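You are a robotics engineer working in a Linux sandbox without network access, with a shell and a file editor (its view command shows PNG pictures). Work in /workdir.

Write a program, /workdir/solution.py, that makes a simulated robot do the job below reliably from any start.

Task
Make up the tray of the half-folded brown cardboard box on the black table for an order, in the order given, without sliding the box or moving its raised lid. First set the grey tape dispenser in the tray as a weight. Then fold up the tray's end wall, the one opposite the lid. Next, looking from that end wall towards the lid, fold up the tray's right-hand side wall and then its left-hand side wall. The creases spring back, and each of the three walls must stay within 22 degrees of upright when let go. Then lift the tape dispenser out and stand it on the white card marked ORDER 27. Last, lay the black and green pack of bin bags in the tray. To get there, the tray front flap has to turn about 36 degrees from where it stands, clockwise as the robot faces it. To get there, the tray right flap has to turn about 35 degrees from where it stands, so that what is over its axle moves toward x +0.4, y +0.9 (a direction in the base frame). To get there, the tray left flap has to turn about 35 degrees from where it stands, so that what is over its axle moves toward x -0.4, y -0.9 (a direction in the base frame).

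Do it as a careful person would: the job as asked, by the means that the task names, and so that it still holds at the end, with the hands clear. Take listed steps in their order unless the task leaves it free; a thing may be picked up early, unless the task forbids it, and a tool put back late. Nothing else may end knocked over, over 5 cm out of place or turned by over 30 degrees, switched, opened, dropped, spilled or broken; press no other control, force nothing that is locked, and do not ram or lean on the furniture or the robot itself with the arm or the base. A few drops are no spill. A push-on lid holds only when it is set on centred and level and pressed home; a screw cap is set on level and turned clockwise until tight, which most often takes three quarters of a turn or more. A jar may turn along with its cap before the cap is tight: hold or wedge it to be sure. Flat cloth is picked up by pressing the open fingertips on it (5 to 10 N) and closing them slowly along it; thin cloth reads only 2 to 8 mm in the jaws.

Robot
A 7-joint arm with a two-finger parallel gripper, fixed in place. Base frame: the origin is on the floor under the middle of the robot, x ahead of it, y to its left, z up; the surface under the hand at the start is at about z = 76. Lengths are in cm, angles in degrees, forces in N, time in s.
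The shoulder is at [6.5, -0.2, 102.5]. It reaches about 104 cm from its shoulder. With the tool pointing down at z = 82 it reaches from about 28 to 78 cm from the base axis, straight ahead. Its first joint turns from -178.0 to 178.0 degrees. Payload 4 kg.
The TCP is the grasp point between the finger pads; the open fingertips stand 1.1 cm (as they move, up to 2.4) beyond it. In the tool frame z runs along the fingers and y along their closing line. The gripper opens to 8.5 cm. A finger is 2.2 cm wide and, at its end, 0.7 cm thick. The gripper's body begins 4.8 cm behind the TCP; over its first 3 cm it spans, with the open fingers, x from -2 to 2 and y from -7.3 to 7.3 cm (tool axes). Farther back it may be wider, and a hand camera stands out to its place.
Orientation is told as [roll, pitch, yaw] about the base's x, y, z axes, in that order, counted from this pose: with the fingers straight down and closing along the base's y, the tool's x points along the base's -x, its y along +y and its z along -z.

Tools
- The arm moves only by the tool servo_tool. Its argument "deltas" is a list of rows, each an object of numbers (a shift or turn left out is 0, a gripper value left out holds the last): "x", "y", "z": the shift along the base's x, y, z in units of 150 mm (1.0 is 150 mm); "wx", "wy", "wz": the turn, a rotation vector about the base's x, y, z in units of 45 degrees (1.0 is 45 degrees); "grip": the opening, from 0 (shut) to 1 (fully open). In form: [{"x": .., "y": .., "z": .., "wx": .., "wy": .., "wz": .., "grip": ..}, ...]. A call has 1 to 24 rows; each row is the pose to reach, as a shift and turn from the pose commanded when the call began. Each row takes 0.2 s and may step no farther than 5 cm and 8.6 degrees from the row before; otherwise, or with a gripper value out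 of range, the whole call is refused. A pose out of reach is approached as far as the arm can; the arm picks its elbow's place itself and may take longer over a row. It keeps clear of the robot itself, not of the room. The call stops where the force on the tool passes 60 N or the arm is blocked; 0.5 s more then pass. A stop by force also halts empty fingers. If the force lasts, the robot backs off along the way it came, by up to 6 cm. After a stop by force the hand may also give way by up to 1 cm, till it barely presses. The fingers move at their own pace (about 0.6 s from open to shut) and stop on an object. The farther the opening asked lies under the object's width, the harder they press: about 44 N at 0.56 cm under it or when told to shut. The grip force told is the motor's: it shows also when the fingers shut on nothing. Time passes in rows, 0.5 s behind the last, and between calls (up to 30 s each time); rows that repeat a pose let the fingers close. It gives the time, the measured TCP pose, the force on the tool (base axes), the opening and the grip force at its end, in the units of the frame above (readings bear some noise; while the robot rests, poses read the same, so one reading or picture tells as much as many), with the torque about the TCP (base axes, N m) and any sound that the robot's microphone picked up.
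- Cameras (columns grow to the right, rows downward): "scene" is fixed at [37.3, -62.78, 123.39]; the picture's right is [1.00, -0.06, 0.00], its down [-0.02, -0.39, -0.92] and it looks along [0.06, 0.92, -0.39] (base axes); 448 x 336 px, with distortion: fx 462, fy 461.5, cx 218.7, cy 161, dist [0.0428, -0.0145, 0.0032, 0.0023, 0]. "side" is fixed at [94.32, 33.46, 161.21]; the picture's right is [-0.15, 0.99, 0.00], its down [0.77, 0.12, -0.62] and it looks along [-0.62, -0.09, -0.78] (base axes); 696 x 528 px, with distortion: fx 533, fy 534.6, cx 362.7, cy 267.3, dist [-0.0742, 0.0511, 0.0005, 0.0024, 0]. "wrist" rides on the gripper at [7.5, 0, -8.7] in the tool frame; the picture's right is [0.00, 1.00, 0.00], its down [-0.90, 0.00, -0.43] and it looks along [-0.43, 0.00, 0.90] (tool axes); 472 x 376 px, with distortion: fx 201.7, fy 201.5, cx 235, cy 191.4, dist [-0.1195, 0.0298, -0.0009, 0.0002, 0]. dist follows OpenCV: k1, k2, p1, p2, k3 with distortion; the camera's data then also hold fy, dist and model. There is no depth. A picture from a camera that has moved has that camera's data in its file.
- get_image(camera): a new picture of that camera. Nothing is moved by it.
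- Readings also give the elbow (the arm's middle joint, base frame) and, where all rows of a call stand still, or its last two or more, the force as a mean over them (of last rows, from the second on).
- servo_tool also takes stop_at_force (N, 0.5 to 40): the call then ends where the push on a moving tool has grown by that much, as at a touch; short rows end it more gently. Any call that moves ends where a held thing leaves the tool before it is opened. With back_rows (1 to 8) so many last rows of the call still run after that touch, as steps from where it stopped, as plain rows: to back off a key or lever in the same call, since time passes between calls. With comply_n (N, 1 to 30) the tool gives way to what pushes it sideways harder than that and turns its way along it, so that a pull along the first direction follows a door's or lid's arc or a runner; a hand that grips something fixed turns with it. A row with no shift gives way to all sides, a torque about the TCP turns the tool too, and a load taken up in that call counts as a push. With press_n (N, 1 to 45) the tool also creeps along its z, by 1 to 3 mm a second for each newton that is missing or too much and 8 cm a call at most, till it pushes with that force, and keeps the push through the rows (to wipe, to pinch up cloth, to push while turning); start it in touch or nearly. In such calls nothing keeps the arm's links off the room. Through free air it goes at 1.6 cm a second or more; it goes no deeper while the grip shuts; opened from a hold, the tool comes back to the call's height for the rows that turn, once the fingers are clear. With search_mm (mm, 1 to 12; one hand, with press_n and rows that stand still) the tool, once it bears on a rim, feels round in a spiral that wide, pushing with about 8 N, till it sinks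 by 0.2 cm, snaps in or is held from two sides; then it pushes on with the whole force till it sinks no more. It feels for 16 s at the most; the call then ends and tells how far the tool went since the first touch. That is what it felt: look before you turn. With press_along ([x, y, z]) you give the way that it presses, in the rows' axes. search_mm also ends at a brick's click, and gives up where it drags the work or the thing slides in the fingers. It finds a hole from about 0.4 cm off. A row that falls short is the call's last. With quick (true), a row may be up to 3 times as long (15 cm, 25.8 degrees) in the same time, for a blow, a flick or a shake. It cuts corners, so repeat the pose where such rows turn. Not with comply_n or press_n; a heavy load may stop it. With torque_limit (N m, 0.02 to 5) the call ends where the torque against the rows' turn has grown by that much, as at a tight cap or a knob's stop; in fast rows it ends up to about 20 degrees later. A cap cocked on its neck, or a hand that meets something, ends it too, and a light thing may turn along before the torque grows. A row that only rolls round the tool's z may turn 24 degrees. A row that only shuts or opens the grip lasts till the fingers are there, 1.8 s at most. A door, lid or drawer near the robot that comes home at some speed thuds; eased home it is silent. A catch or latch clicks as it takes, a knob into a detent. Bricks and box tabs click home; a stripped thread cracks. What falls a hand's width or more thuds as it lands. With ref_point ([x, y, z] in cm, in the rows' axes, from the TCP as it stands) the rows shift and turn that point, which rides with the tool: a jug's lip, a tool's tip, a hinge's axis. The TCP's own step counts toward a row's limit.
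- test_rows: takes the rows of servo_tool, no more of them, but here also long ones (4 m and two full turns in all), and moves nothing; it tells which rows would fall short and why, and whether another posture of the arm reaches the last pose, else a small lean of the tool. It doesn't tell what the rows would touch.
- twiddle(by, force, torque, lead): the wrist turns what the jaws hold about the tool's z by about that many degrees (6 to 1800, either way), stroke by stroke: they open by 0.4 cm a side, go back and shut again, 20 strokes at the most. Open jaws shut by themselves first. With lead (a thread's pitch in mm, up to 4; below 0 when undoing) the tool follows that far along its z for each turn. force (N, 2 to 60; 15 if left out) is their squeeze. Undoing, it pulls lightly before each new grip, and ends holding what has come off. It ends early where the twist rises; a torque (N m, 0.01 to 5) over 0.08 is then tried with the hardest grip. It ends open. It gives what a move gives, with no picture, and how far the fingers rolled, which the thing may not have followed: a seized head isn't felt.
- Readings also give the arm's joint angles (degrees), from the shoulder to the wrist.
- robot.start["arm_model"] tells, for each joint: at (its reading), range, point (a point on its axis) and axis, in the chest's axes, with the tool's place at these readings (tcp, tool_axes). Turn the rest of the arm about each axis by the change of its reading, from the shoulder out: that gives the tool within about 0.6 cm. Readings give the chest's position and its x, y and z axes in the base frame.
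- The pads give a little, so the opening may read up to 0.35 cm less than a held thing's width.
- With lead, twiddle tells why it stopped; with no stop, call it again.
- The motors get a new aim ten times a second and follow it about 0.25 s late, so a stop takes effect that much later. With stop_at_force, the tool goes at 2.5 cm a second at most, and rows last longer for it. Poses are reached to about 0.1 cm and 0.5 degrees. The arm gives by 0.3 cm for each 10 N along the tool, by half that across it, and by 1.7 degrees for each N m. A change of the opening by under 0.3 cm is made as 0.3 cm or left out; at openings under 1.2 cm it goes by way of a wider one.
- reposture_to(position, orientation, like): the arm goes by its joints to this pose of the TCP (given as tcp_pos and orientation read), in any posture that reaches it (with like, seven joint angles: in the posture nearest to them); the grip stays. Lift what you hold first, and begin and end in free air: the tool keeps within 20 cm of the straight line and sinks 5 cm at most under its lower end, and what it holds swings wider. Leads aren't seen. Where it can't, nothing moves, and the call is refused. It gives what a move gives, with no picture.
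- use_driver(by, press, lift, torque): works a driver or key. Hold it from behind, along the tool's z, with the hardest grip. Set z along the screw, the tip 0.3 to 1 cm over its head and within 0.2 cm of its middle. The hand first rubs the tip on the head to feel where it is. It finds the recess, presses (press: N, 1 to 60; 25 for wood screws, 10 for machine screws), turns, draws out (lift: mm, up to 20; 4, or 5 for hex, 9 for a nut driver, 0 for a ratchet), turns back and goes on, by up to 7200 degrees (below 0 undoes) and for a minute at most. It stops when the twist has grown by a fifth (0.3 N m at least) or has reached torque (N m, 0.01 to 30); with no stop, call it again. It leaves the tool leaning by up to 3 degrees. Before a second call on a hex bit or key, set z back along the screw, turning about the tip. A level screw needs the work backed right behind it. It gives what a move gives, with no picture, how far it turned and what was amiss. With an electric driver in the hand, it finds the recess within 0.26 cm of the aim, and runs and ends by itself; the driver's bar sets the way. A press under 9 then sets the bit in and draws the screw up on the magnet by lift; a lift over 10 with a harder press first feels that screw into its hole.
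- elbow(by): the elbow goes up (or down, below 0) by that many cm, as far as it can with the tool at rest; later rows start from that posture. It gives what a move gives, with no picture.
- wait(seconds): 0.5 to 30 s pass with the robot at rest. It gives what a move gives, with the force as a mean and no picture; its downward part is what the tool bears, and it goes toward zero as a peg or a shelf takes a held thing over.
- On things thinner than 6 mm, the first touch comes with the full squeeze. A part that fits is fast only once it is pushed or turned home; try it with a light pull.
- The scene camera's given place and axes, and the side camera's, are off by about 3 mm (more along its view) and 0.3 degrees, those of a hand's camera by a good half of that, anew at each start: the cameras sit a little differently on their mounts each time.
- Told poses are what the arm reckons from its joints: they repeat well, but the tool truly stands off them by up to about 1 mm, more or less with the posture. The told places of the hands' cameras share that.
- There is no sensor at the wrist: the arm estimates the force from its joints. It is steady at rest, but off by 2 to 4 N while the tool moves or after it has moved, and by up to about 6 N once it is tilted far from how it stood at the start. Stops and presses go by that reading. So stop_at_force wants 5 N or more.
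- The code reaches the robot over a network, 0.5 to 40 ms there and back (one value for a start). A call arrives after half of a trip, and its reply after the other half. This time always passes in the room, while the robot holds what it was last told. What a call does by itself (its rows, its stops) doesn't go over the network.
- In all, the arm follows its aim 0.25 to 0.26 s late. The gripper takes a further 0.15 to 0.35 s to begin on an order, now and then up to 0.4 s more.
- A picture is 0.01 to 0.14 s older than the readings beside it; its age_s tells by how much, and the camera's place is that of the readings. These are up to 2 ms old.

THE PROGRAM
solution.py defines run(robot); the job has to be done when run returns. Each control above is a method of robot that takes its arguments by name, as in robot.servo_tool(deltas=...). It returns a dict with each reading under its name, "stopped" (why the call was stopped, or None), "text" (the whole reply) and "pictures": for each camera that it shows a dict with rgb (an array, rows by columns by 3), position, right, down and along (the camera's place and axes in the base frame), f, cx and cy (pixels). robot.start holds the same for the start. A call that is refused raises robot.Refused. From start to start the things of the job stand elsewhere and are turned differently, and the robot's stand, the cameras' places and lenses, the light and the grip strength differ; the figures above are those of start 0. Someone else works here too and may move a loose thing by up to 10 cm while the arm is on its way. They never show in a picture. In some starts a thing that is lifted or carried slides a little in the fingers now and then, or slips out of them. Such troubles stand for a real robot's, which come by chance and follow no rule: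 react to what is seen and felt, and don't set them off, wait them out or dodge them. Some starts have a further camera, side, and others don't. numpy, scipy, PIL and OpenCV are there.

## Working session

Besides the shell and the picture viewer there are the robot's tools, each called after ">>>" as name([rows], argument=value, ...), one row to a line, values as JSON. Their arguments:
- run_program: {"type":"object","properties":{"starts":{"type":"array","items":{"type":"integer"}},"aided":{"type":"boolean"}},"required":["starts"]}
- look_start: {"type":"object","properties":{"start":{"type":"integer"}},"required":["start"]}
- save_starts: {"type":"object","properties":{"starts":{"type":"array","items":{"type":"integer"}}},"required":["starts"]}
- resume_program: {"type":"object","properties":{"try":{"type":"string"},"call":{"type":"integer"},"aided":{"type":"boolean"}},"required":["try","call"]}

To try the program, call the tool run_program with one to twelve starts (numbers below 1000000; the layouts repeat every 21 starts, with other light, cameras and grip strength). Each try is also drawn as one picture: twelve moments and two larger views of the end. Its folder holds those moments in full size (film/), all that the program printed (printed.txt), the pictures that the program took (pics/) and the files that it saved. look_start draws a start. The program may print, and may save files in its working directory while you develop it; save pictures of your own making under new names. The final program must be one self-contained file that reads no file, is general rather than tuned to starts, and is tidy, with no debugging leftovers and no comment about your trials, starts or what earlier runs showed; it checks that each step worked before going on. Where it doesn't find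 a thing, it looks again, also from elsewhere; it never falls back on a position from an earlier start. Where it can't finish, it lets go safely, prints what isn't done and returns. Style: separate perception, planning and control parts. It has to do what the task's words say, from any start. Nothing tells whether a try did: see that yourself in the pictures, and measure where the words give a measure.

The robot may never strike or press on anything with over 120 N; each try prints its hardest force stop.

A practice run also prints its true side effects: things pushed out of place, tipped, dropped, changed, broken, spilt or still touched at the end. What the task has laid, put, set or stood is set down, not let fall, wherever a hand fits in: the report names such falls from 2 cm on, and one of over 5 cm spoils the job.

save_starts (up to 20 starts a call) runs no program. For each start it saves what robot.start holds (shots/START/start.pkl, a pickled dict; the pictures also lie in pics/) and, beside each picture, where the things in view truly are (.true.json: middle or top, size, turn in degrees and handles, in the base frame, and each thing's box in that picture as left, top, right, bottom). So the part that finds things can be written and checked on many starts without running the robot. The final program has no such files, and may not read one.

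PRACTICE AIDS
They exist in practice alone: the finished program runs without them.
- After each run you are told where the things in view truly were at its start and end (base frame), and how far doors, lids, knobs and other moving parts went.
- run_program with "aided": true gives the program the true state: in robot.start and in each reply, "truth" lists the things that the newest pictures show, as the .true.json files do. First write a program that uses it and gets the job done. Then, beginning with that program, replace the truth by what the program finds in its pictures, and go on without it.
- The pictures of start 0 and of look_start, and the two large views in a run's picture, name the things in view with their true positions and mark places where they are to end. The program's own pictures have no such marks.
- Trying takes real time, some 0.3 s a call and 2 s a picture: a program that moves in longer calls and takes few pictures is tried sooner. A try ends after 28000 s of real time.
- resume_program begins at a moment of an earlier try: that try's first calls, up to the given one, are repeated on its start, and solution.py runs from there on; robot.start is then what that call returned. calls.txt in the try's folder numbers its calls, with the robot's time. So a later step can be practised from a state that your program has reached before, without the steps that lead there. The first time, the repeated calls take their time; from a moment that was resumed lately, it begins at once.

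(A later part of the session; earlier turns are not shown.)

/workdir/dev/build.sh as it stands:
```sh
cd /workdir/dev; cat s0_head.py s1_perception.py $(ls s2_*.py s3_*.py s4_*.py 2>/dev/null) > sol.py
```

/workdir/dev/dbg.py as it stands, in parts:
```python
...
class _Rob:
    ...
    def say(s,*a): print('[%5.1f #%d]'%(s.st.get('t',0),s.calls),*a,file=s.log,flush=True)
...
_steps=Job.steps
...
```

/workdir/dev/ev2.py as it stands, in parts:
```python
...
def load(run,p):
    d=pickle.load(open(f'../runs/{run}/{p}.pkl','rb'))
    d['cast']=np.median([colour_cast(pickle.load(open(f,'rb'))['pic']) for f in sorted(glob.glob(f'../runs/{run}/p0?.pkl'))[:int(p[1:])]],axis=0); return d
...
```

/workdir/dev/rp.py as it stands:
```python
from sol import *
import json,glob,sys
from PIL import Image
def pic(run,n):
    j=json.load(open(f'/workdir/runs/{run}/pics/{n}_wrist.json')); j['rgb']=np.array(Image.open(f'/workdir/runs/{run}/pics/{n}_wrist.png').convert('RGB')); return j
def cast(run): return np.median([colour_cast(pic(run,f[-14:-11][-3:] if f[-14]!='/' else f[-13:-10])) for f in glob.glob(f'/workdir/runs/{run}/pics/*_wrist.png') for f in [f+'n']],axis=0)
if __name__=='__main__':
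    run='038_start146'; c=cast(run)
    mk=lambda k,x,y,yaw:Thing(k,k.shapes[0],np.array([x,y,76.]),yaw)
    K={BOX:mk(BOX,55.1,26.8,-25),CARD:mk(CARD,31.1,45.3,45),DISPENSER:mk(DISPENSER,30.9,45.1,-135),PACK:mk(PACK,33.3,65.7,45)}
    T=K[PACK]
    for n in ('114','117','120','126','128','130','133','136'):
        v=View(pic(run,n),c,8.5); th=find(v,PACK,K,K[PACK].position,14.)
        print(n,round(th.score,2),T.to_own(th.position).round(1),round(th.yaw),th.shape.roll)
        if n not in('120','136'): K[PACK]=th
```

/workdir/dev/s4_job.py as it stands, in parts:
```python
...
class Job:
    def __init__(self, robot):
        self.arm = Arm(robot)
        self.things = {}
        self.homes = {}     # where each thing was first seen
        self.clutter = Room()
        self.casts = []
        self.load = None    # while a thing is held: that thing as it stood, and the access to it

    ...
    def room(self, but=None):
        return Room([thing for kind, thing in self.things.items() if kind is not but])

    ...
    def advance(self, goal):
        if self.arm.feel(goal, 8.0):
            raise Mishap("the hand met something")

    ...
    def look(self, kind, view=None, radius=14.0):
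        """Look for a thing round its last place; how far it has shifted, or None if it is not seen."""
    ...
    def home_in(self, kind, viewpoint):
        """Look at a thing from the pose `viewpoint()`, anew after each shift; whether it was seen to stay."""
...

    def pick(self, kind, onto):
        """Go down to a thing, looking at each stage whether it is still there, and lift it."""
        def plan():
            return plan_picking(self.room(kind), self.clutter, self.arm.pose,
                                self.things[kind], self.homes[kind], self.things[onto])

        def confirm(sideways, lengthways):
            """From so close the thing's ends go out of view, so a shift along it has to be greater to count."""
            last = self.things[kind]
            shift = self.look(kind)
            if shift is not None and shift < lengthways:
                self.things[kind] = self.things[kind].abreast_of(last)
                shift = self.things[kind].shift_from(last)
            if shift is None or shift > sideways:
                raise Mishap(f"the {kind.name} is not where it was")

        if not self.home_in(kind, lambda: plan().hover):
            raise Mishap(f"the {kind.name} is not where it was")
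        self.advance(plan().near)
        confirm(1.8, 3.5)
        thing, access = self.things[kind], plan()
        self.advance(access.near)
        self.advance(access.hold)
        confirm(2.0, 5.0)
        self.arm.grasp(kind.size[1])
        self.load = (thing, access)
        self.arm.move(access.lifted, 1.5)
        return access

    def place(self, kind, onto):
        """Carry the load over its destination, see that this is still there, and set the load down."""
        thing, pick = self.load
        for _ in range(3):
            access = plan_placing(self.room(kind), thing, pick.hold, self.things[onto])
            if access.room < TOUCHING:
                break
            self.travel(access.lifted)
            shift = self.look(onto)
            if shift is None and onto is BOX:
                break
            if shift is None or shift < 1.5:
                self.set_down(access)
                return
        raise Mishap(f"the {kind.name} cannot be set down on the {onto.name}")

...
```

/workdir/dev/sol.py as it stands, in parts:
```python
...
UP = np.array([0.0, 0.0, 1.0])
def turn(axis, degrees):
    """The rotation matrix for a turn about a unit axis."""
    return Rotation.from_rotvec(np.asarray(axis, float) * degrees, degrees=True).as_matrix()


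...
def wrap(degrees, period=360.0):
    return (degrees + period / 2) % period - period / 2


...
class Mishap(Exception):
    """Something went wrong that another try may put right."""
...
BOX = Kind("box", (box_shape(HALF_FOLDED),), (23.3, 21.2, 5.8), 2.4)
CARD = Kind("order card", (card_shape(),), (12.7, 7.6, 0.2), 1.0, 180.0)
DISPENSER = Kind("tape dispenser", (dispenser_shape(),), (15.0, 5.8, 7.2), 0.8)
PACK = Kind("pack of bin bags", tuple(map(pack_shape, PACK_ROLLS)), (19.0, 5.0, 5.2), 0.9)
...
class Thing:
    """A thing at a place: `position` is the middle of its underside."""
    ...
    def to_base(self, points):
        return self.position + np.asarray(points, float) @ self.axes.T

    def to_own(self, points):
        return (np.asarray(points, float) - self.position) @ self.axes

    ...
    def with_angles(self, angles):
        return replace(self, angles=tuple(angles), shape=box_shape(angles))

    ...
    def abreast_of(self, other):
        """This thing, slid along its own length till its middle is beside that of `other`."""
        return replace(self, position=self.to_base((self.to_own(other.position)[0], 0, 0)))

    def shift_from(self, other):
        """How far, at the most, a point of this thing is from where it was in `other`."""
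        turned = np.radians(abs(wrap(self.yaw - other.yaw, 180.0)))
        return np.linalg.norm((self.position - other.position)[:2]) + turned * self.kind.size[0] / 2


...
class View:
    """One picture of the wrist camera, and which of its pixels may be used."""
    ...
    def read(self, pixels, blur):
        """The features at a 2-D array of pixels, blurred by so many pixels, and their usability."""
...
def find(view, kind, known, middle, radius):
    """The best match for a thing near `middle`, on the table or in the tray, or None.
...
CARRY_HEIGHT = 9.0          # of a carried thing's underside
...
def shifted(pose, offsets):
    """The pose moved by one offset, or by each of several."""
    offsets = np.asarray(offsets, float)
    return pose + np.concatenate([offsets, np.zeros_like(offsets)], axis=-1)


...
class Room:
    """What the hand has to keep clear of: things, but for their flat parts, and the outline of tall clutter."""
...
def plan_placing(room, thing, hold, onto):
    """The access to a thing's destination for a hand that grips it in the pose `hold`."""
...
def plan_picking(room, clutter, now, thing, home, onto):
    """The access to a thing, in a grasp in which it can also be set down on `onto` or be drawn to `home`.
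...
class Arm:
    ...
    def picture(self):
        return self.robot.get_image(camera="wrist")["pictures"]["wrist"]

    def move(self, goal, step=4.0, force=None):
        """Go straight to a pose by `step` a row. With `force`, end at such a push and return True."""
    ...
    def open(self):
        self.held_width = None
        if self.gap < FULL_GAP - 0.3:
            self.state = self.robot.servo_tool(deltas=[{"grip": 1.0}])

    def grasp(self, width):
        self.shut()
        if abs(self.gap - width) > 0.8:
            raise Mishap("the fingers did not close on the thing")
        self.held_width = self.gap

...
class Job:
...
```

View /workdir/view/m168.png

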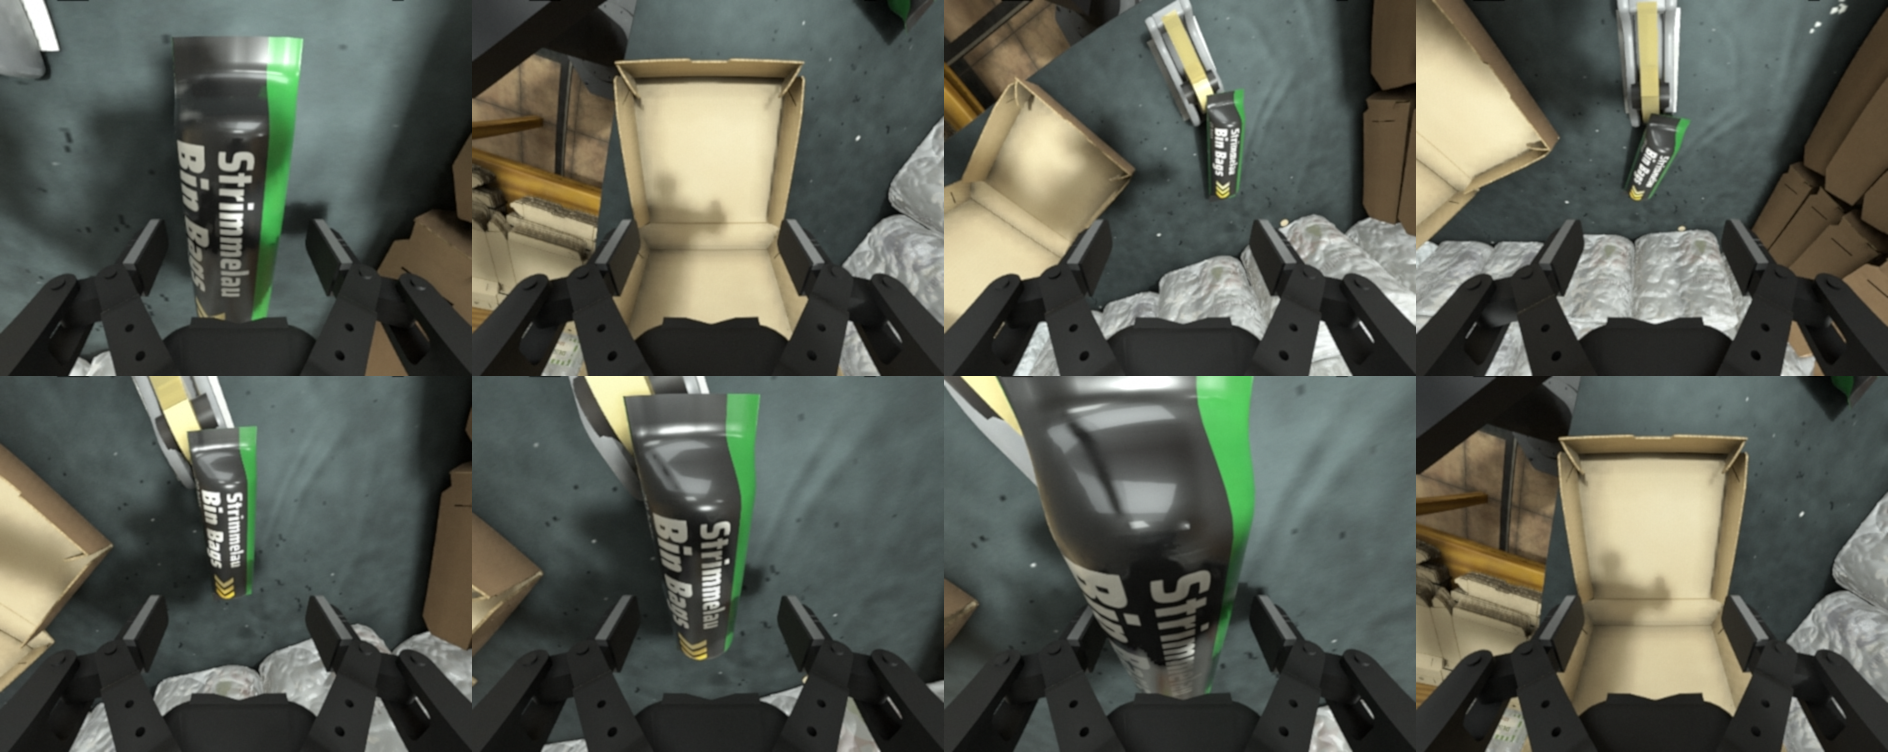

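```bash
cd /workdir; ls dev; cd dev; OMP_NUM_THREADS=1 python3 - <<'E'
from rp import *
run='040_start168'; c=cast(run)
mk=lambda k,x,y,yaw:Thing(k,k.shapes[0],np.array([x,y,76.]),yaw)
K={BOX:mk(BOX,44.6,23.3,-25),CARD:mk(CARD,20.5,41.7,50),DISPENSER:mk(DISPENSER,20.6,41.9,50),PACK:mk(PACK,30.2,50.9,26)}
T=K[PACK]
for n in ('130','132','134','137','140','146','148','151','154'):
    v=View(pic(run,n),c,8.5); th=find(v,PACK,K,K[PACK].position,14.)
    print(n,round(th.score,2),T.to_own(th.position).round(1),round(th.yaw),th.shape.roll, v.origin.round(1))
    if n not in('140','154'): K[PACK]=th
E
```

```text
build.sh
common.py
dbg.py
e1.py
e2.py
e3.py
e4.py
e5.py
e6.py
ev1.py
ev2.py
ev3.py
ev4.py
ev5.py
ev6.py
ev7.py
evc.py
evk.py
evp.py
evq.pkl
evq.py
evr.py
evr2.py
evr3.py
evs.py
evu.py
evu2.py
evv.py
final_v2.py
final_v3.py
final_v4.py
final_v5.py
g.py
g2.py
geo.py
jj.py
learn.py
lg.sh
lib.py
mk.sh
ov.py
pk.py
rp.py
s0_head.py
s1_perception.py
s2_planning.py
s3_control.py
s4_job.py
sheet.py
sm.sh
sol.py
sol_old.py
tex.py
tex2.py
ws.py
x.sh
130 0.59 [1.2 0.7 0. ] 23 0 [ 24.7  41.5 110.6]
132 0.64 [1.4 0.7 0. ] 24 0 [ 17.4  39.2 106.8]
134 0.74 [1.1 0.4 0. ] 26 0 [24.5 49.1 99.9]
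137 0.63 [2.  0.6 0. ] 25 0 [24.3 48.6 91.9]
140 0.46 [-1.4  2.9  0. ] 34 45 [24.2 48.9 87.7]
146 0.64 [1.2 0.8 0. ] 24 0 [ 17.7  39.  106.8]
148 0.74 [1.2 0.3 0. ] 26 0 [ 24.1  49.1 100. ]
151 0.63 [1.9 0.7 0. ] 24 0 [24.5 48.2 91.9]
154 0.54 [-1.6  1.9  0. ] -149 -90 [24.1 49.  87.7]
```

```bash
cd /workdir
cat > dev/drop.py <<'E'

# ---- practice harness: lets the pack go at chosen places (box frame u, v, yaw) ----
_DROPS=[]
_armed=[]
_travel=Job.travel
def _travel2(s,goal):
    if _armed and s.load and s.load[0].kind is PACK:
        u,v,yaw=_armed.pop(); thing,access=s.load; box=s.things[BOX]
        onto=replace(box,position=box.to_base((u-0.8,v,0)),yaw=box.yaw+yaw)
        acc=plan_placing(Room(),thing,access.hold,onto)
        _travel(s,shifted(acc.hold,CARRY_HEIGHT*UP))
        s.arm.open(); s.arm.robot.wait(seconds=1.0); s.arm.picture(); _state(s,'DROPPED %s'%((u,v,yaw),))
        raise Mishap('test drop')
    _travel(s,goal)
Job.travel=_travel2
def _state(s,tag):
    r=s.arm.robot; T=r.truth; b=T['half-folded box']; p=T['roll of bin bags']; d=T['tape dispenser']
    r.say('STATE',tag,'pack',((np.array(p['centre'])-b['centre'])@turn(UP,b['yaw'])).round(1),'yaw',round(wrap(p['yaw']-b['yaw'])),'tilt',p['tilt'],
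          'walls',[T.get('tray %s flap'%w,{}).get('now') for w in ('front','right','left')],'disp',d['centre'],d['yaw'],d['tilt'],'box',b['centre'],b['yaw'])
def _steps3(s):
    st=_steps(s)
    def walls(): s.things[BOX]=s.things[BOX].with_angles([80.,88.,88.])
    def one(d):
        _armed.append(d)
        for name,f in st[7:]: f()
        _state(s,'END')
    return [st[0],('walls',walls)]+[('drop %s'%(d,),partial(one,d)) for d in _DROPS]
Job.steps=_steps3
E
cat > dev/mkd.sh <<'E'
cd /workdir/dev; ./build.sh; cat sol.py dbg.py drop.py > ../solution.py; sed -i "s/^_DROPS=\[\]/_DROPS=$1/" ../solution.py
E
python3 - <<'E'
import numpy as np
c,s=np.cos(np.radians(-25)),np.sin(np.radians(-25))
for t in np.arange(0,1.01,.1):
    p=(1-t)*(np.array([22.7,62.2])-[44.6,23.3]); print(round(t,1),round(p@[c,s],1),round(p@[-s,c],1),round(70*(1-t)),round(-110*(1-t)))
p=np.array([20.6,41.9])-[44.6,23.3]; print(p@[c,s],p@[-s,c])
E
bash dev/mkd.sh "[(-7,5,14),(-11,8,21),(-14.5,10.4,28),(-18,13,35)]"; tail -30 solution.py | head -5
```

```text
0.0 -36.3 26.0 70 -110
0.1 -32.7 23.4 63 -99
0.2 -29.0 20.8 56 -88
0.3 -25.4 18.2 49 -77
0.4 -21.8 15.6 42 -66
0.5 -18.1 13.0 35 -55
0.6 -14.5 10.4 28 -44
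0.7 -10.9 7.8 21 -33
0.8 -7.3 5.2 14 -22
0.9 -3.6 2.6 7 -11
1.0 0.0 0.0 0 0
-29.612086557256607 6.714486557104901
def run(robot):
    _run(_Rob(robot))

# ---- practice harness: lets the pack go at chosen places (box frame u, v, yaw) ----
_DROPS=[(-7,5,14),(-11,8,21),(-14.5,10.4,28),(-18,13,35)]
```

>>> resume_program(try="040_start168", call=90, aided=true)

```text
start 168: the program ran to its end; ended at 592 s after 167 calls; force stops 0; side effects: bags tipped; bags was dropped, not set down; roll of bin bags was let fall 7 cm into its place; picture: runs/041_start168/film.png
truly, at the start (base frame, cm): tape dispenser middle [64.3, -0.7, 79.6], turned 45.0 degrees; half-folded box middle [44.5, 23.3, 76.1], turned -25.0 degrees; tray front flap middle [32.5, 29.0, 78.4], turned to 54.0 degrees (shut 90.0, open 0.0); tray right flap middle [38.9, 12.5, 78.4], turned to 55.0 degrees (shut 90.0, open 0.0); tray left flap middle [49.3, 34.6, 78.4], turned to 55.0 degrees (shut 90.0, open 0.0); order card middle [20.5, 41.7, 76.1], turned 45.0 degrees; roll of bin bags middle [22.7, 62.2, 78.6], turned 45.0 degrees; lid right corner tab middle [55.9, 6.0, 100.7], turned to 85.4 degrees (shut 85.0, open 0.0); lid right flap middle [54.6, 5.1, 88.5], turned to 73.0 degrees (shut 73.0, open 0.0); lid front flap middle [61.2, 15.6, 100.0], turned to 74.0 degrees (shut 74.0, open 0.0); lid right back tab middle [52.6, 5.5, 77.6], turned to 87.7 degrees (shut 88.0, open 0.0); lid top flap middle [62.3, 15.1, 87.4], turned to 82.0 degrees (shut 82.0, open 0.0); cardboard scrap middle [77.1, -16.1, 76.1], turned -45.0 degrees; cardboard disc middle [80.3, -11.1, 76.1], turned -45.0 degrees; lid back flap middle [57.9, 17.1, 76.1], turned to -0.0 degrees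 (shut 98.0, open 0.0); cardboard disc middle [80.8, -9.2, 76.1], turned -45.0 degrees
truly, at the end (base frame, cm): tape dispenser middle [20.6, 41.9, 79.8], turned 45.0 degrees; half-folded box middle [44.6, 23.4, 76.1], turned -25.0 degrees; tray front flap middle [32.6, 28.9, 78.4], turned to 56.7 degrees (shut 90.0, open 0.0); tray right flap middle [39.6, 13.8, 78.9], turned to 87.3 degrees (shut 90.0, open 0.0); tray left flap middle [48.7, 33.4, 78.9], turned to 83.9 degrees (shut 90.0, open 0.0); order card middle [20.5, 41.7, 76.1], turned 45.0 degrees; roll of bin bags middle [27.6, 40.5, 78.5], turned 43.0 degrees; tray left corner tab middle [37.4, 37.2, 79.7], turned to 119.7 degrees (shut 90.0, open 0.0); tray right corner tab middle [29.3, 19.9, 79.7], turned to 118.6 degrees (shut 90.0, open 0.0); kitchen roll pack middle [59.7, 60.1, 106.0], turned -46.0 degrees; lid left corner tab middle [65.1, 25.8, 100.7], turned to 85.4 degrees (shut 85.0, open 0.0); lid front flap middle [61.2, 15.6, 100.0], turned to 74.0 degrees (shut 74.0, open 0.0); kitchen roll pack middle [60.1, 60.1, 126.0], turned -45.0 degrees; lid right corner tab middle [55.9, 6.0, 100.7], turned to 85.4 degrees (shut 85.0, open 0.0)
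truly, parts that move: tray front flap turns from 90 (shut) to 0 (open) degrees: 54 at the start, 53.9 to 101.7 on the way, 56.7 at the end; tray right flap turns from 90 (shut) to 0 (open) degrees: 55 at the start, 54.9 to 105.6 on the way, 87.3 at the end; tray left flap turns from 90 (shut) to 0 (open) degrees: 55 at the start, 54.9 to 105.9 on the way, 83.9 at the end; lid right corner tab turns from 85 (shut) to 0 (open) degrees: 85.4 at the start, 85.4 to 85.4 on the way, 85.4 at the end; lid right flap turns from 73 (shut) to 0 (open) degrees: 73 at the start, 73 to 73 on the way, 73 at the end; lid front flap turns from 74 (shut) to 0 (open) degrees: 74 at the start, 74 to 74 on the way, 74 at the end; lid right back tab turns from 88 (shut) to 0 (open) degrees: 87.7 at the start, 87.7 to 87.7 on the way, 87.7 at the end; lid top flap turns from 82 (shut) to 0 (open) degrees: 82 at the start, 82 to 82 on the way, 82 at the end
Trying again: the thing slipped out of the fingers.
Trying again: the thing slipped out of the fingers.
Trying again: test drop.
Trying again: the pack of bin bags is not where it was.
Trying again: the pack of bin bags is not where it was.
Trying again: the pack of bin bags is not where it was.
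Trying again: the pack of bin bags is not where it was.
Trying again: the pack of bin bags is not where it was.
Trying again: the pack of bin bags is not where it was.
Stopped, because the pack of bin bags could not be put in its place.
Not done: drop (-11, 8, 21); drop (-14.5, 10.4, 28); drop (-18, 13, 35).
```

```bash
cd /workdir; grep -v '  mv' runs/041_start168/log.txt | cut -c1-220 | head -120
```

```text
[211.2 #8] p03 box 0.43 err -0.3 0.0 0 h 38 0.8s
[211.2 #8] p03 box 0.40 err 0.3 0.2 -0 h 38 0.7s
[211.2 #8] p03 box 0.53 err 0.5 -0.2 -0 h 38 0.7s
[211.2 #8] p03 order car 0.52 err 39.0 10.2 66 h 38 0.3s
[211.2 #8] p03 order car 0.71 err 31.7 -72.5 1 h 38 0.3s
[211.2 #8] p03 order car 0.70 err 30.9 -72.8 2 h 38 0.4s
[211.2 #8] p03 tape disp 0.80 err 0.2 0.0 -1 h 38 1.6s
[211.2 #8] p03 tape disp 0.68 err 0.2 -0.0 1 h 38 1.5s
[211.2 #8] p03 tape disp 0.39 err -0.1 -77.2 6 h 38 1.8s
[211.2 #8] p03 pack of b 0.59 err 0.4 -0.1 0 roll 0 tilt 2 h 38 3.2s
[211.2 #8] p03 pack of b 0.59 err 0.4 -0.6 0 roll -15 tilt 2 h 38 3.3s
[211.2 #8] p03 pack of b 0.32 err -3.3 -99.9 67 roll -75 tilt 2 h 38 3.7s
[234.7 #10] p04 box 0.55 err -0.3 0.0 0 h 20 0.9s
[239.6 #12] p05 pack of b 0.78 err 0.3 0.1 0 roll 15 tilt 2 h 15 1.2s
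[245.7 #14] p06 pack of b 0.75 err 0.5 0.2 1 roll 15 tilt 2 h 7 1.3s
[250.3 #17] p07 pack of b 0.74 err 1.3 0.3 2 roll 15 tilt 2 h 3 1.4s
[255.5 #19] INHAND roll o [-0.3  0.1 -0.3] tilt 0 gap 4.99 at [22.5 62.4 87.7]
[257.3 #20] INHAND roll o [-1.7  8.  -7.9] tilt 44 gap 0.55 at [30.1 51.4 80.3]
[257.3 #20] stop stopped in row 6: the held thing left the tool; the commanded pose is  [34.45, 44.48, 88.21] F [-1.4, 0.9, 1.3]
[262.4 #24] p08 box 0.55 err -0.2 0.1 -0 h 21 0.8s
[265.3 #26] p09 pack of b 0.73 err -1.9 -3.5 176 roll -75 tilt 44 h 26 2.1s
[268.3 #28] p10 pack of b 0.68 err 0.8 -0.3 -1 roll -60 tilt 44 h 26 1.1s
[270.9 #30] p11 pack of b 0.71 err 1.1 0.4 -4 roll -45 tilt 44 h 24 1.1s
[274.1 #32] p12 pack of b 0.61 err 0.7 -0.0 1 roll -45 tilt 44 h 15 1.1s
[279.9 #34] p13 pack of b 0.60 err 1.5 -0.4 3 roll -60 tilt 44 h 7 1.1s
[284.8 #37] p14 pack of b 0.51 err 4.0 -0.6 -176 roll 15 tilt 44 h 3 1.2s
[290.0 #39] INHAND roll o [-0.7  0.1  1.2] tilt 37 gap 4.93 at [33.3 53.9 89. ]
[292.6 #41] p15 box 0.48 err -0.0 0.2 1 h 12 0.8s
[298.1 #42] INHAND roll o [-0.8  0.   1. ] tilt 33 gap 4.87 at [44.5 23.5 79.3]
[299.9 #43] MOVED roll o [44.5 23.5 79.3] -> [44.9 24.5 78.7] -27.0 60 tcp [45.18, 23.14, 78.3]
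[303.7 #47] p16 pack of b 0.80 err 0.2 0.3 1 roll -60 tilt 56 h 22 1.9s
[303.7 #47] p16 box 0.51 err -0.3 0.1 -0 h 22 1.0s
[316.4 #52] MOVED roll o [44.9 24.5 78.7] -> [45.  24.5 79.2] -26.0 38 tcp [45.13, 24.35, 80.09]
[319.8 #55] MOVED roll o [45.  24.5 79.2] -> [44.6 23.7 78.8] -26.0 3 tcp [45.09, 24.14, 79.89]
[323.3 #58] p17 pack of b 0.76 err 0.1 -0.0 0 roll 0 tilt 2 h 21 1.7s
[323.3 #58] p17 box 0.53 err -0.3 0.1 0 h 21 1.0s
[326.7 #60] p18 box 0.45 err -0.3 0.1 -0 h 22 0.8s
[326.7 #60] WALL (0,) [81.0, 86.5, 86.5] [79.6, 87.5, 87.9]
[326.7 #60] STATE END pack [-0.2  0.6  2.7] yaw -1 tilt 2 walls [79.6, 87.5, 87.9] disp [20.6, 41.9, 79.8] 45.0 0 box [44.6, 23.3, 76.1] -25.0
[328.4 #62] p19 box 0.55 err -0.3 0.1 -0 h 22 0.8s
[330.4 #64] p20 pack of b 0.77 err 0.1 -0.0 0 roll 0 tilt 2 h 15 1.5s
[335.8 #66] p21 pack of b 0.72 err -0.0 0.0 -0 roll 0 tilt 2 h 7 1.4s
[340.6 #69] p22 pack of b 0.74 err 1.1 0.0 -1 roll 0 tilt 2 h 3 2.0s
[346.0 #71] INHAND roll o [-0.8 -0.1 -7.3] tilt 2 gap 3.89 at [45.3 24.2 78.8]
[346.0 #71] stop stopped in row 6: the held thing left the tool; the commanded pose is  [46.06, 23.9, 86.07] F [-0.9, 0.0, -2.0]
[351.0 #75] p23 box 0.54 err -0.3 0.1 -0 h 22 1.0s
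[353.0 #77] p24 pack of b 0.79 err 0.1 -0.0 0 roll 0 tilt 2 h 26 1.8s
[356.2 #79] p25 pack of b 0.76 err -0.0 0.0 0 roll 0 tilt 2 h 15 1.8s
[362.0 #81] p26 pack of b 0.73 err -0.1 0.1 0 roll 0 tilt 2 h 7 1.9s
[367.2 #84] p27 pack of b 0.74 err 1.1 0.0 -1 roll 0 tilt 2 h 3 1.9s
[373.0 #86] INHAND roll o [ 0.  -0.1 -0.1] tilt 2 gap 4.96 at [45.4 24.3 87.9]
[374.5 #87] INHAND roll o [-0.2 -0.1 -0.3] tilt 4 gap 4.96 at [37.6 35.7 87.9]
[375.8 #88] INHAND roll o [-10.1   3.5  -9.7] tilt 50 gap 8.47 at [28.  40.  78.5]
[377.3 #89] INHAND roll o [-10.5   3.9  -9.7] tilt 65 gap 8.47 at [27.6 40.5 78.5]
[377.3 #90] STATE DROPPED (-11, 8, 21) pack [-22.6   8.3   2.4] yaw 68 tilt 65 walls [56.7, 87.3, 83.9] disp [20.6, 41.9, 79.8] 45.0 0 box [44.6, 23.4, 76.1] -25.0
[381.0 #93] p29 box 0.42 err -0.4 0.2 0 h 22 1.0s
[384.2 #95] p30 pack of b 0.82 err 0.3 -0.0 1 roll -75 tilt 65 h 26 1.7s
[387.1 #97] p31 pack of b 0.73 err 0.1 0.1 1 roll -75 tilt 65 h 26 1.6s
[394.6 #99] p32 pack of b 0.64 err 0.5 -0.2 1 roll -75 tilt 65 h 15 1.4s
[402.4 #101] p33 pack of b 0.67 err -1.7 -0.3 -179 roll 15 tilt 65 h 7 1.3s
[409.1 #104] p34 pack of b 0.42 err 0.5 1.0 -10 roll -60 tilt 65 h 3 1.6s
[419.9 #107] p35 box 0.41 err -0.4 0.2 0 h 22 0.6s
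[422.7 #109] p36 pack of b 0.73 err 0.2 0.1 1 roll -75 tilt 65 h 26 1.5s
[430.2 #111] p37 pack of b 0.63 err 0.4 -0.1 1 roll -75 tilt 65 h 15 1.3s
[437.3 #113] p38 pack of b 0.67 err -1.2 -0.2 -180 roll 15 tilt 65 h 7 1.3s
[444.0 #116] p39 pack of b 0.30 err 0.4 -0.2 0 roll -75 tilt 65 h 3 1.3s
[453.7 #119] p40 box 0.39 err -0.4 0.2 0 h 22 0.7s
[456.4 #121] p41 pack of b 0.73 err 0.3 0.1 1 roll -75 tilt 65 h 26 1.5s
[463.8 #123] p42 pack of b 0.66 err 0.5 -0.2 1 roll -75 tilt 65 h 15 1.4s
[471.2 #125] p43 pack of b 0.68 err -1.6 -0.2 -179 roll 15 tilt 65 h 7 1.3s
[478.1 #128] p44 pack of b 0.43 err 0.5 1.0 -10 roll -60 tilt 65 h 3 1.6s
[488.1 #131] p45 box 0.39 err -0.5 0.2 0 h 22 0.8s
[490.9 #133] p46 pack of b 0.72 err 0.2 0.1 1 roll -75 tilt 65 h 26 1.5s
[498.1 #135] p47 pack of b 0.65 err 0.5 -0.1 0 roll -75 tilt 65 h 15 1.3s
[505.8 #137] p48 pack of b 0.71 err -1.7 -0.3 -179 roll 15 tilt 65 h 7 1.2s
[512.2 #140] p49 pack of b 0.42 err 0.5 1.1 -11 roll -60 tilt 65 h 3 1.4s
[522.7 #143] p50 box 0.40 err -0.5 0.2 0 h 22 0.6s
[525.3 #145] p51 pack of b 0.73 err 0.1 0.1 1 roll -75 tilt 65 h 26 1.5s
[532.3 #147] p52 pack of b 0.65 err 0.4 -0.2 1 roll -75 tilt 65 h 15 1.4s
[540.0 #149] p53 pack of b 0.67 err -1.2 -0.3 -179 roll 15 tilt 65 h 7 1.3s
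[546.5 #152] p54 pack of b 0.41 err 0.4 1.3 -11 roll -60 tilt 65 h 3 1.7s
[556.7 #155] p55 box 0.38 err -0.5 0.2 0 h 22 0.8s
[560.2 #157] p56 pack of b 0.74 err 0.1 0.1 1 roll -75 tilt 65 h 26 1.6s
[567.6 #159] p57 pack of b 0.64 err 0.4 -0.2 1 roll -75 tilt 65 h 15 1.5s
[575.7 #161] p58 pack of b 0.67 err -1.3 -0.3 -179 roll 15 tilt 65 h 7 1.4s
[582.4 #164] p59 pack of b 0.43 err 0.4 1.3 -12 roll -60 tilt 65 h 3 1.6s
```

View /workdir/runs/041_start168/film.png

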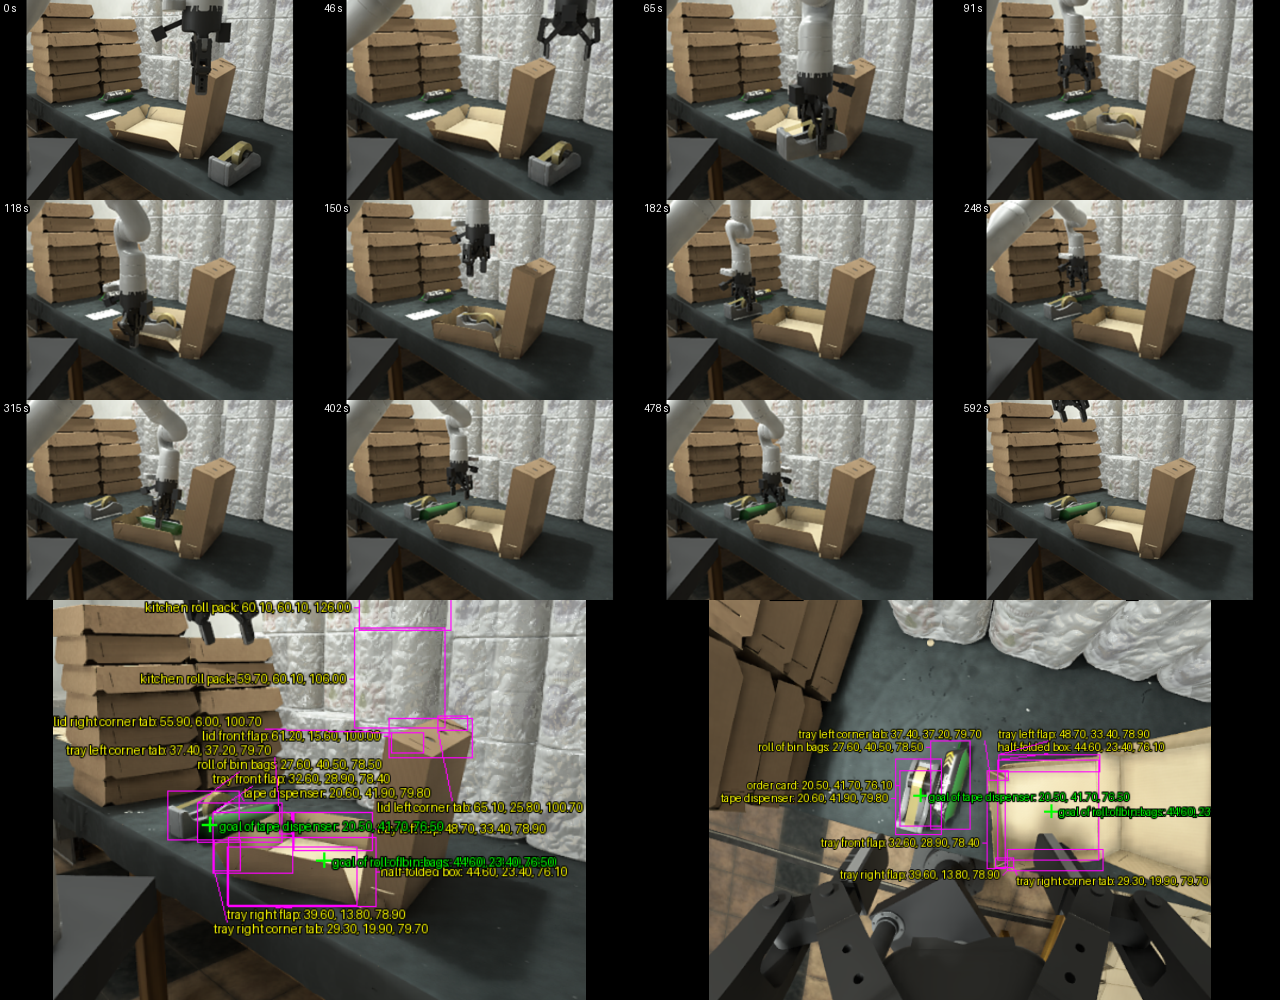

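```bash
cd /workdir; python3 - <<'E'
p='dev/s4_job.py'; s=open(p).read()
old=s[s.index('    def pick(self, kind, onto):'):s.index('    def place(self, kind, onto):')]
new='''    def pick(self, kind, onto):
        """Go down to a thing, looking at each stage whether it is still there, and lift it.

        A thing that is propped up or hemmed in looks wrong from close by. So if it is found again
        where a close look missed it, the fingers are left to tell whether it is there.
        """
        def plan():
            return plan_picking(self.room(kind), self.clutter, self.arm.pose,
                                self.things[kind], self.homes[kind], self.things[onto])

        def confirm(sideways, lengthways):
            """From so close the thing's ends go out of view, so a shift along it has to be greater to count."""
            last = self.things[kind]
            shift = self.look(kind)
            if shift is not None and shift < lengthways:
                self.things[kind] = self.things[kind].abreast_of(last)
                shift = self.things[kind].shift_from(last)
            if shift is None or shift > sideways:
                if not self.missed or seen.shift_from(self.missed) > 1.5:
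                    self.missed = seen
                    raise Mishap(f"the {kind.name} is not where it was")
                self.things[kind] = last

        if not self.home_in(kind, lambda: plan().hover):
            raise Mishap(f"the {kind.name} is not where it was")
        seen = self.things[kind]
        self.advance(plan().near)
        confirm(1.8, 3.5)
        thing, access = self.things[kind], plan()
        self.advance(access.near)
        self.advance(access.hold)
        confirm(2.0, 5.0)
        self.missed = None
        self.arm.grasp(kind.size[1])
        self.load = (thing, access)
        self.arm.move(access.lifted, 1.5)
        return access

'''
s=s.replace(old,new)
s=s.replace('''        self.load = None    # while''','''        self.missed = None  # a thing that was seen from above but not from close by
        self.load = None    # while''')
open(p,'w').write(s)
E
bash dev/mkd.sh "[(0,0,0),(-11,8,21),(-14.5,10.4,28),(-18,13,35),(-5,9,14)]"
```

```text
(no output)
```

>>> resume_program(try="040_start168", call=90, aided=true)

```text
start 168: the program ran to its end; ended at 724 s after 286 calls; force stops 0; side effects: bags was dropped, not set down; roll of bin bags was let fall 6 cm into its place; picture: runs/042_start168/film.png
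truly, at the start (base frame, cm): tape dispenser middle [64.3, -0.7, 79.6], turned 45.0 degrees; half-folded box middle [44.5, 23.3, 76.1], turned -25.0 degrees; tray front flap middle [32.5, 29.0, 78.4], turned to 54.0 degrees (shut 90.0, open 0.0); tray right flap middle [38.9, 12.5, 78.4], turned to 55.0 degrees (shut 90.0, open 0.0); tray left flap middle [49.3, 34.6, 78.4], turned to 55.0 degrees (shut 90.0, open 0.0); order card middle [20.5, 41.7, 76.1], turned 45.0 degrees; roll of bin bags middle [22.7, 62.2, 78.6], turned 45.0 degrees; lid right corner tab middle [55.9, 6.0, 100.7], turned to 85.4 degrees (shut 85.0, open 0.0); lid right flap middle [54.6, 5.1, 88.5], turned to 73.0 degrees (shut 73.0, open 0.0); lid front flap middle [61.2, 15.6, 100.0], turned to 74.0 degrees (shut 74.0, open 0.0); lid right back tab middle [52.6, 5.5, 77.6], turned to 87.7 degrees (shut 88.0, open 0.0); lid top flap middle [62.3, 15.1, 87.4], turned to 82.0 degrees (shut 82.0, open 0.0); cardboard scrap middle [77.1, -16.1, 76.1], turned -45.0 degrees; cardboard disc middle [80.3, -11.1, 76.1], turned -45.0 degrees; lid back flap middle [57.9, 17.1, 76.1], turned to -0.0 degrees (shut 98.0, open 0.0); cardboard disc middle [80.8, -9.2, 76.1], turned -45.0 degrees
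truly, at the end (base frame, cm): tape dispenser middle [20.6, 41.9, 79.8], turned 46.0 degrees; half-folded box middle [44.7, 21.7, 76.1], turned -21.0 degrees; tray front flap middle [33.5, 26.0, 78.9], turned to 82.0 degrees (shut 90.0, open 0.0); tray right flap middle [40.4, 11.8, 78.9], turned to 86.5 degrees (shut 90.0, open 0.0); tray left flap middle [48.1, 32.0, 78.9], turned to 84.1 degrees (shut 90.0, open 0.0); order card middle [20.5, 41.8, 76.1], turned 45.0 degrees; roll of bin bags middle [47.4, 21.4, 78.8], turned -19.0 degrees; lid front flap middle [61.9, 15.2, 100.0], turned to 74.0 degrees (shut 74.0, open 0.0); lid right corner tab middle [57.2, 5.3, 100.7], turned to 85.4 degrees (shut 85.0, open 0.0); lid left corner tab middle [65.0, 25.6, 100.7], turned to 85.4 degrees (shut 85.0, open 0.0); lid right flap middle [56.1, 4.2, 88.5], turned to 73.0 degrees (shut 73.0, open 0.0); lid top flap middle [63.0, 14.7, 87.4], turned to 82.0 degrees (shut 82.0, open 0.0); lid left flap middle [64.8, 27.2, 88.5], turned to 73.0 degrees (shut 73.0, open 0.0); tray right corner tab middle [31.3, 16.6, 79.7], turned to 116.4 degrees (shut 90.0, open 0.0); tray left corner tab middle [38.1, 34.5, 79.7], turned to 115.6 degrees (shut 90.0, open 0.0); lid back flap middle [58.5, 16.4, 76.1], turned to -0.0 degrees (shut 98.0, open 0.0)
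truly, parts that move: tray front flap turns from 90 (shut) to 0 (open) degrees: 54 at the start, 53.4 to 99.7 on the way, 82 at the end; tray right flap turns from 90 (shut) to 0 (open) degrees: 55 at the start, 55 to 87.8 on the way, 86.5 at the end; tray left flap turns from 90 (shut) to 0 (open) degrees: 55 at the start, 55 to 88.3 on the way, 84.1 at the end; lid right corner tab turns from 85 (shut) to 0 (open) degrees: 85.4 at the start, 85.4 to 85.4 on the way, 85.4 at the end; lid right flap turns from 73 (shut) to 0 (open) degrees: 73 at the start, 73 to 73 on the way, 73 at the end; lid front flap turns from 74 (shut) to 0 (open) degrees: 74 at the start, 74 to 74 on the way, 74 at the end; lid right back tab turns from 88 (shut) to 0 (open) degrees: 87.7 at the start, 87.7 to 87.7 on the way, 87.7 at the end; lid top flap turns from 82 (shut) to 0 (open) degrees: 82 at the start, 82 to 82 on the way, 82 at the end
Trying again: test drop.
Trying again: test drop.
Trying again: the pack of bin bags is not where it was.
Trying again: test drop.
Trying again: test drop.
Trying again: test drop.
Done.
```

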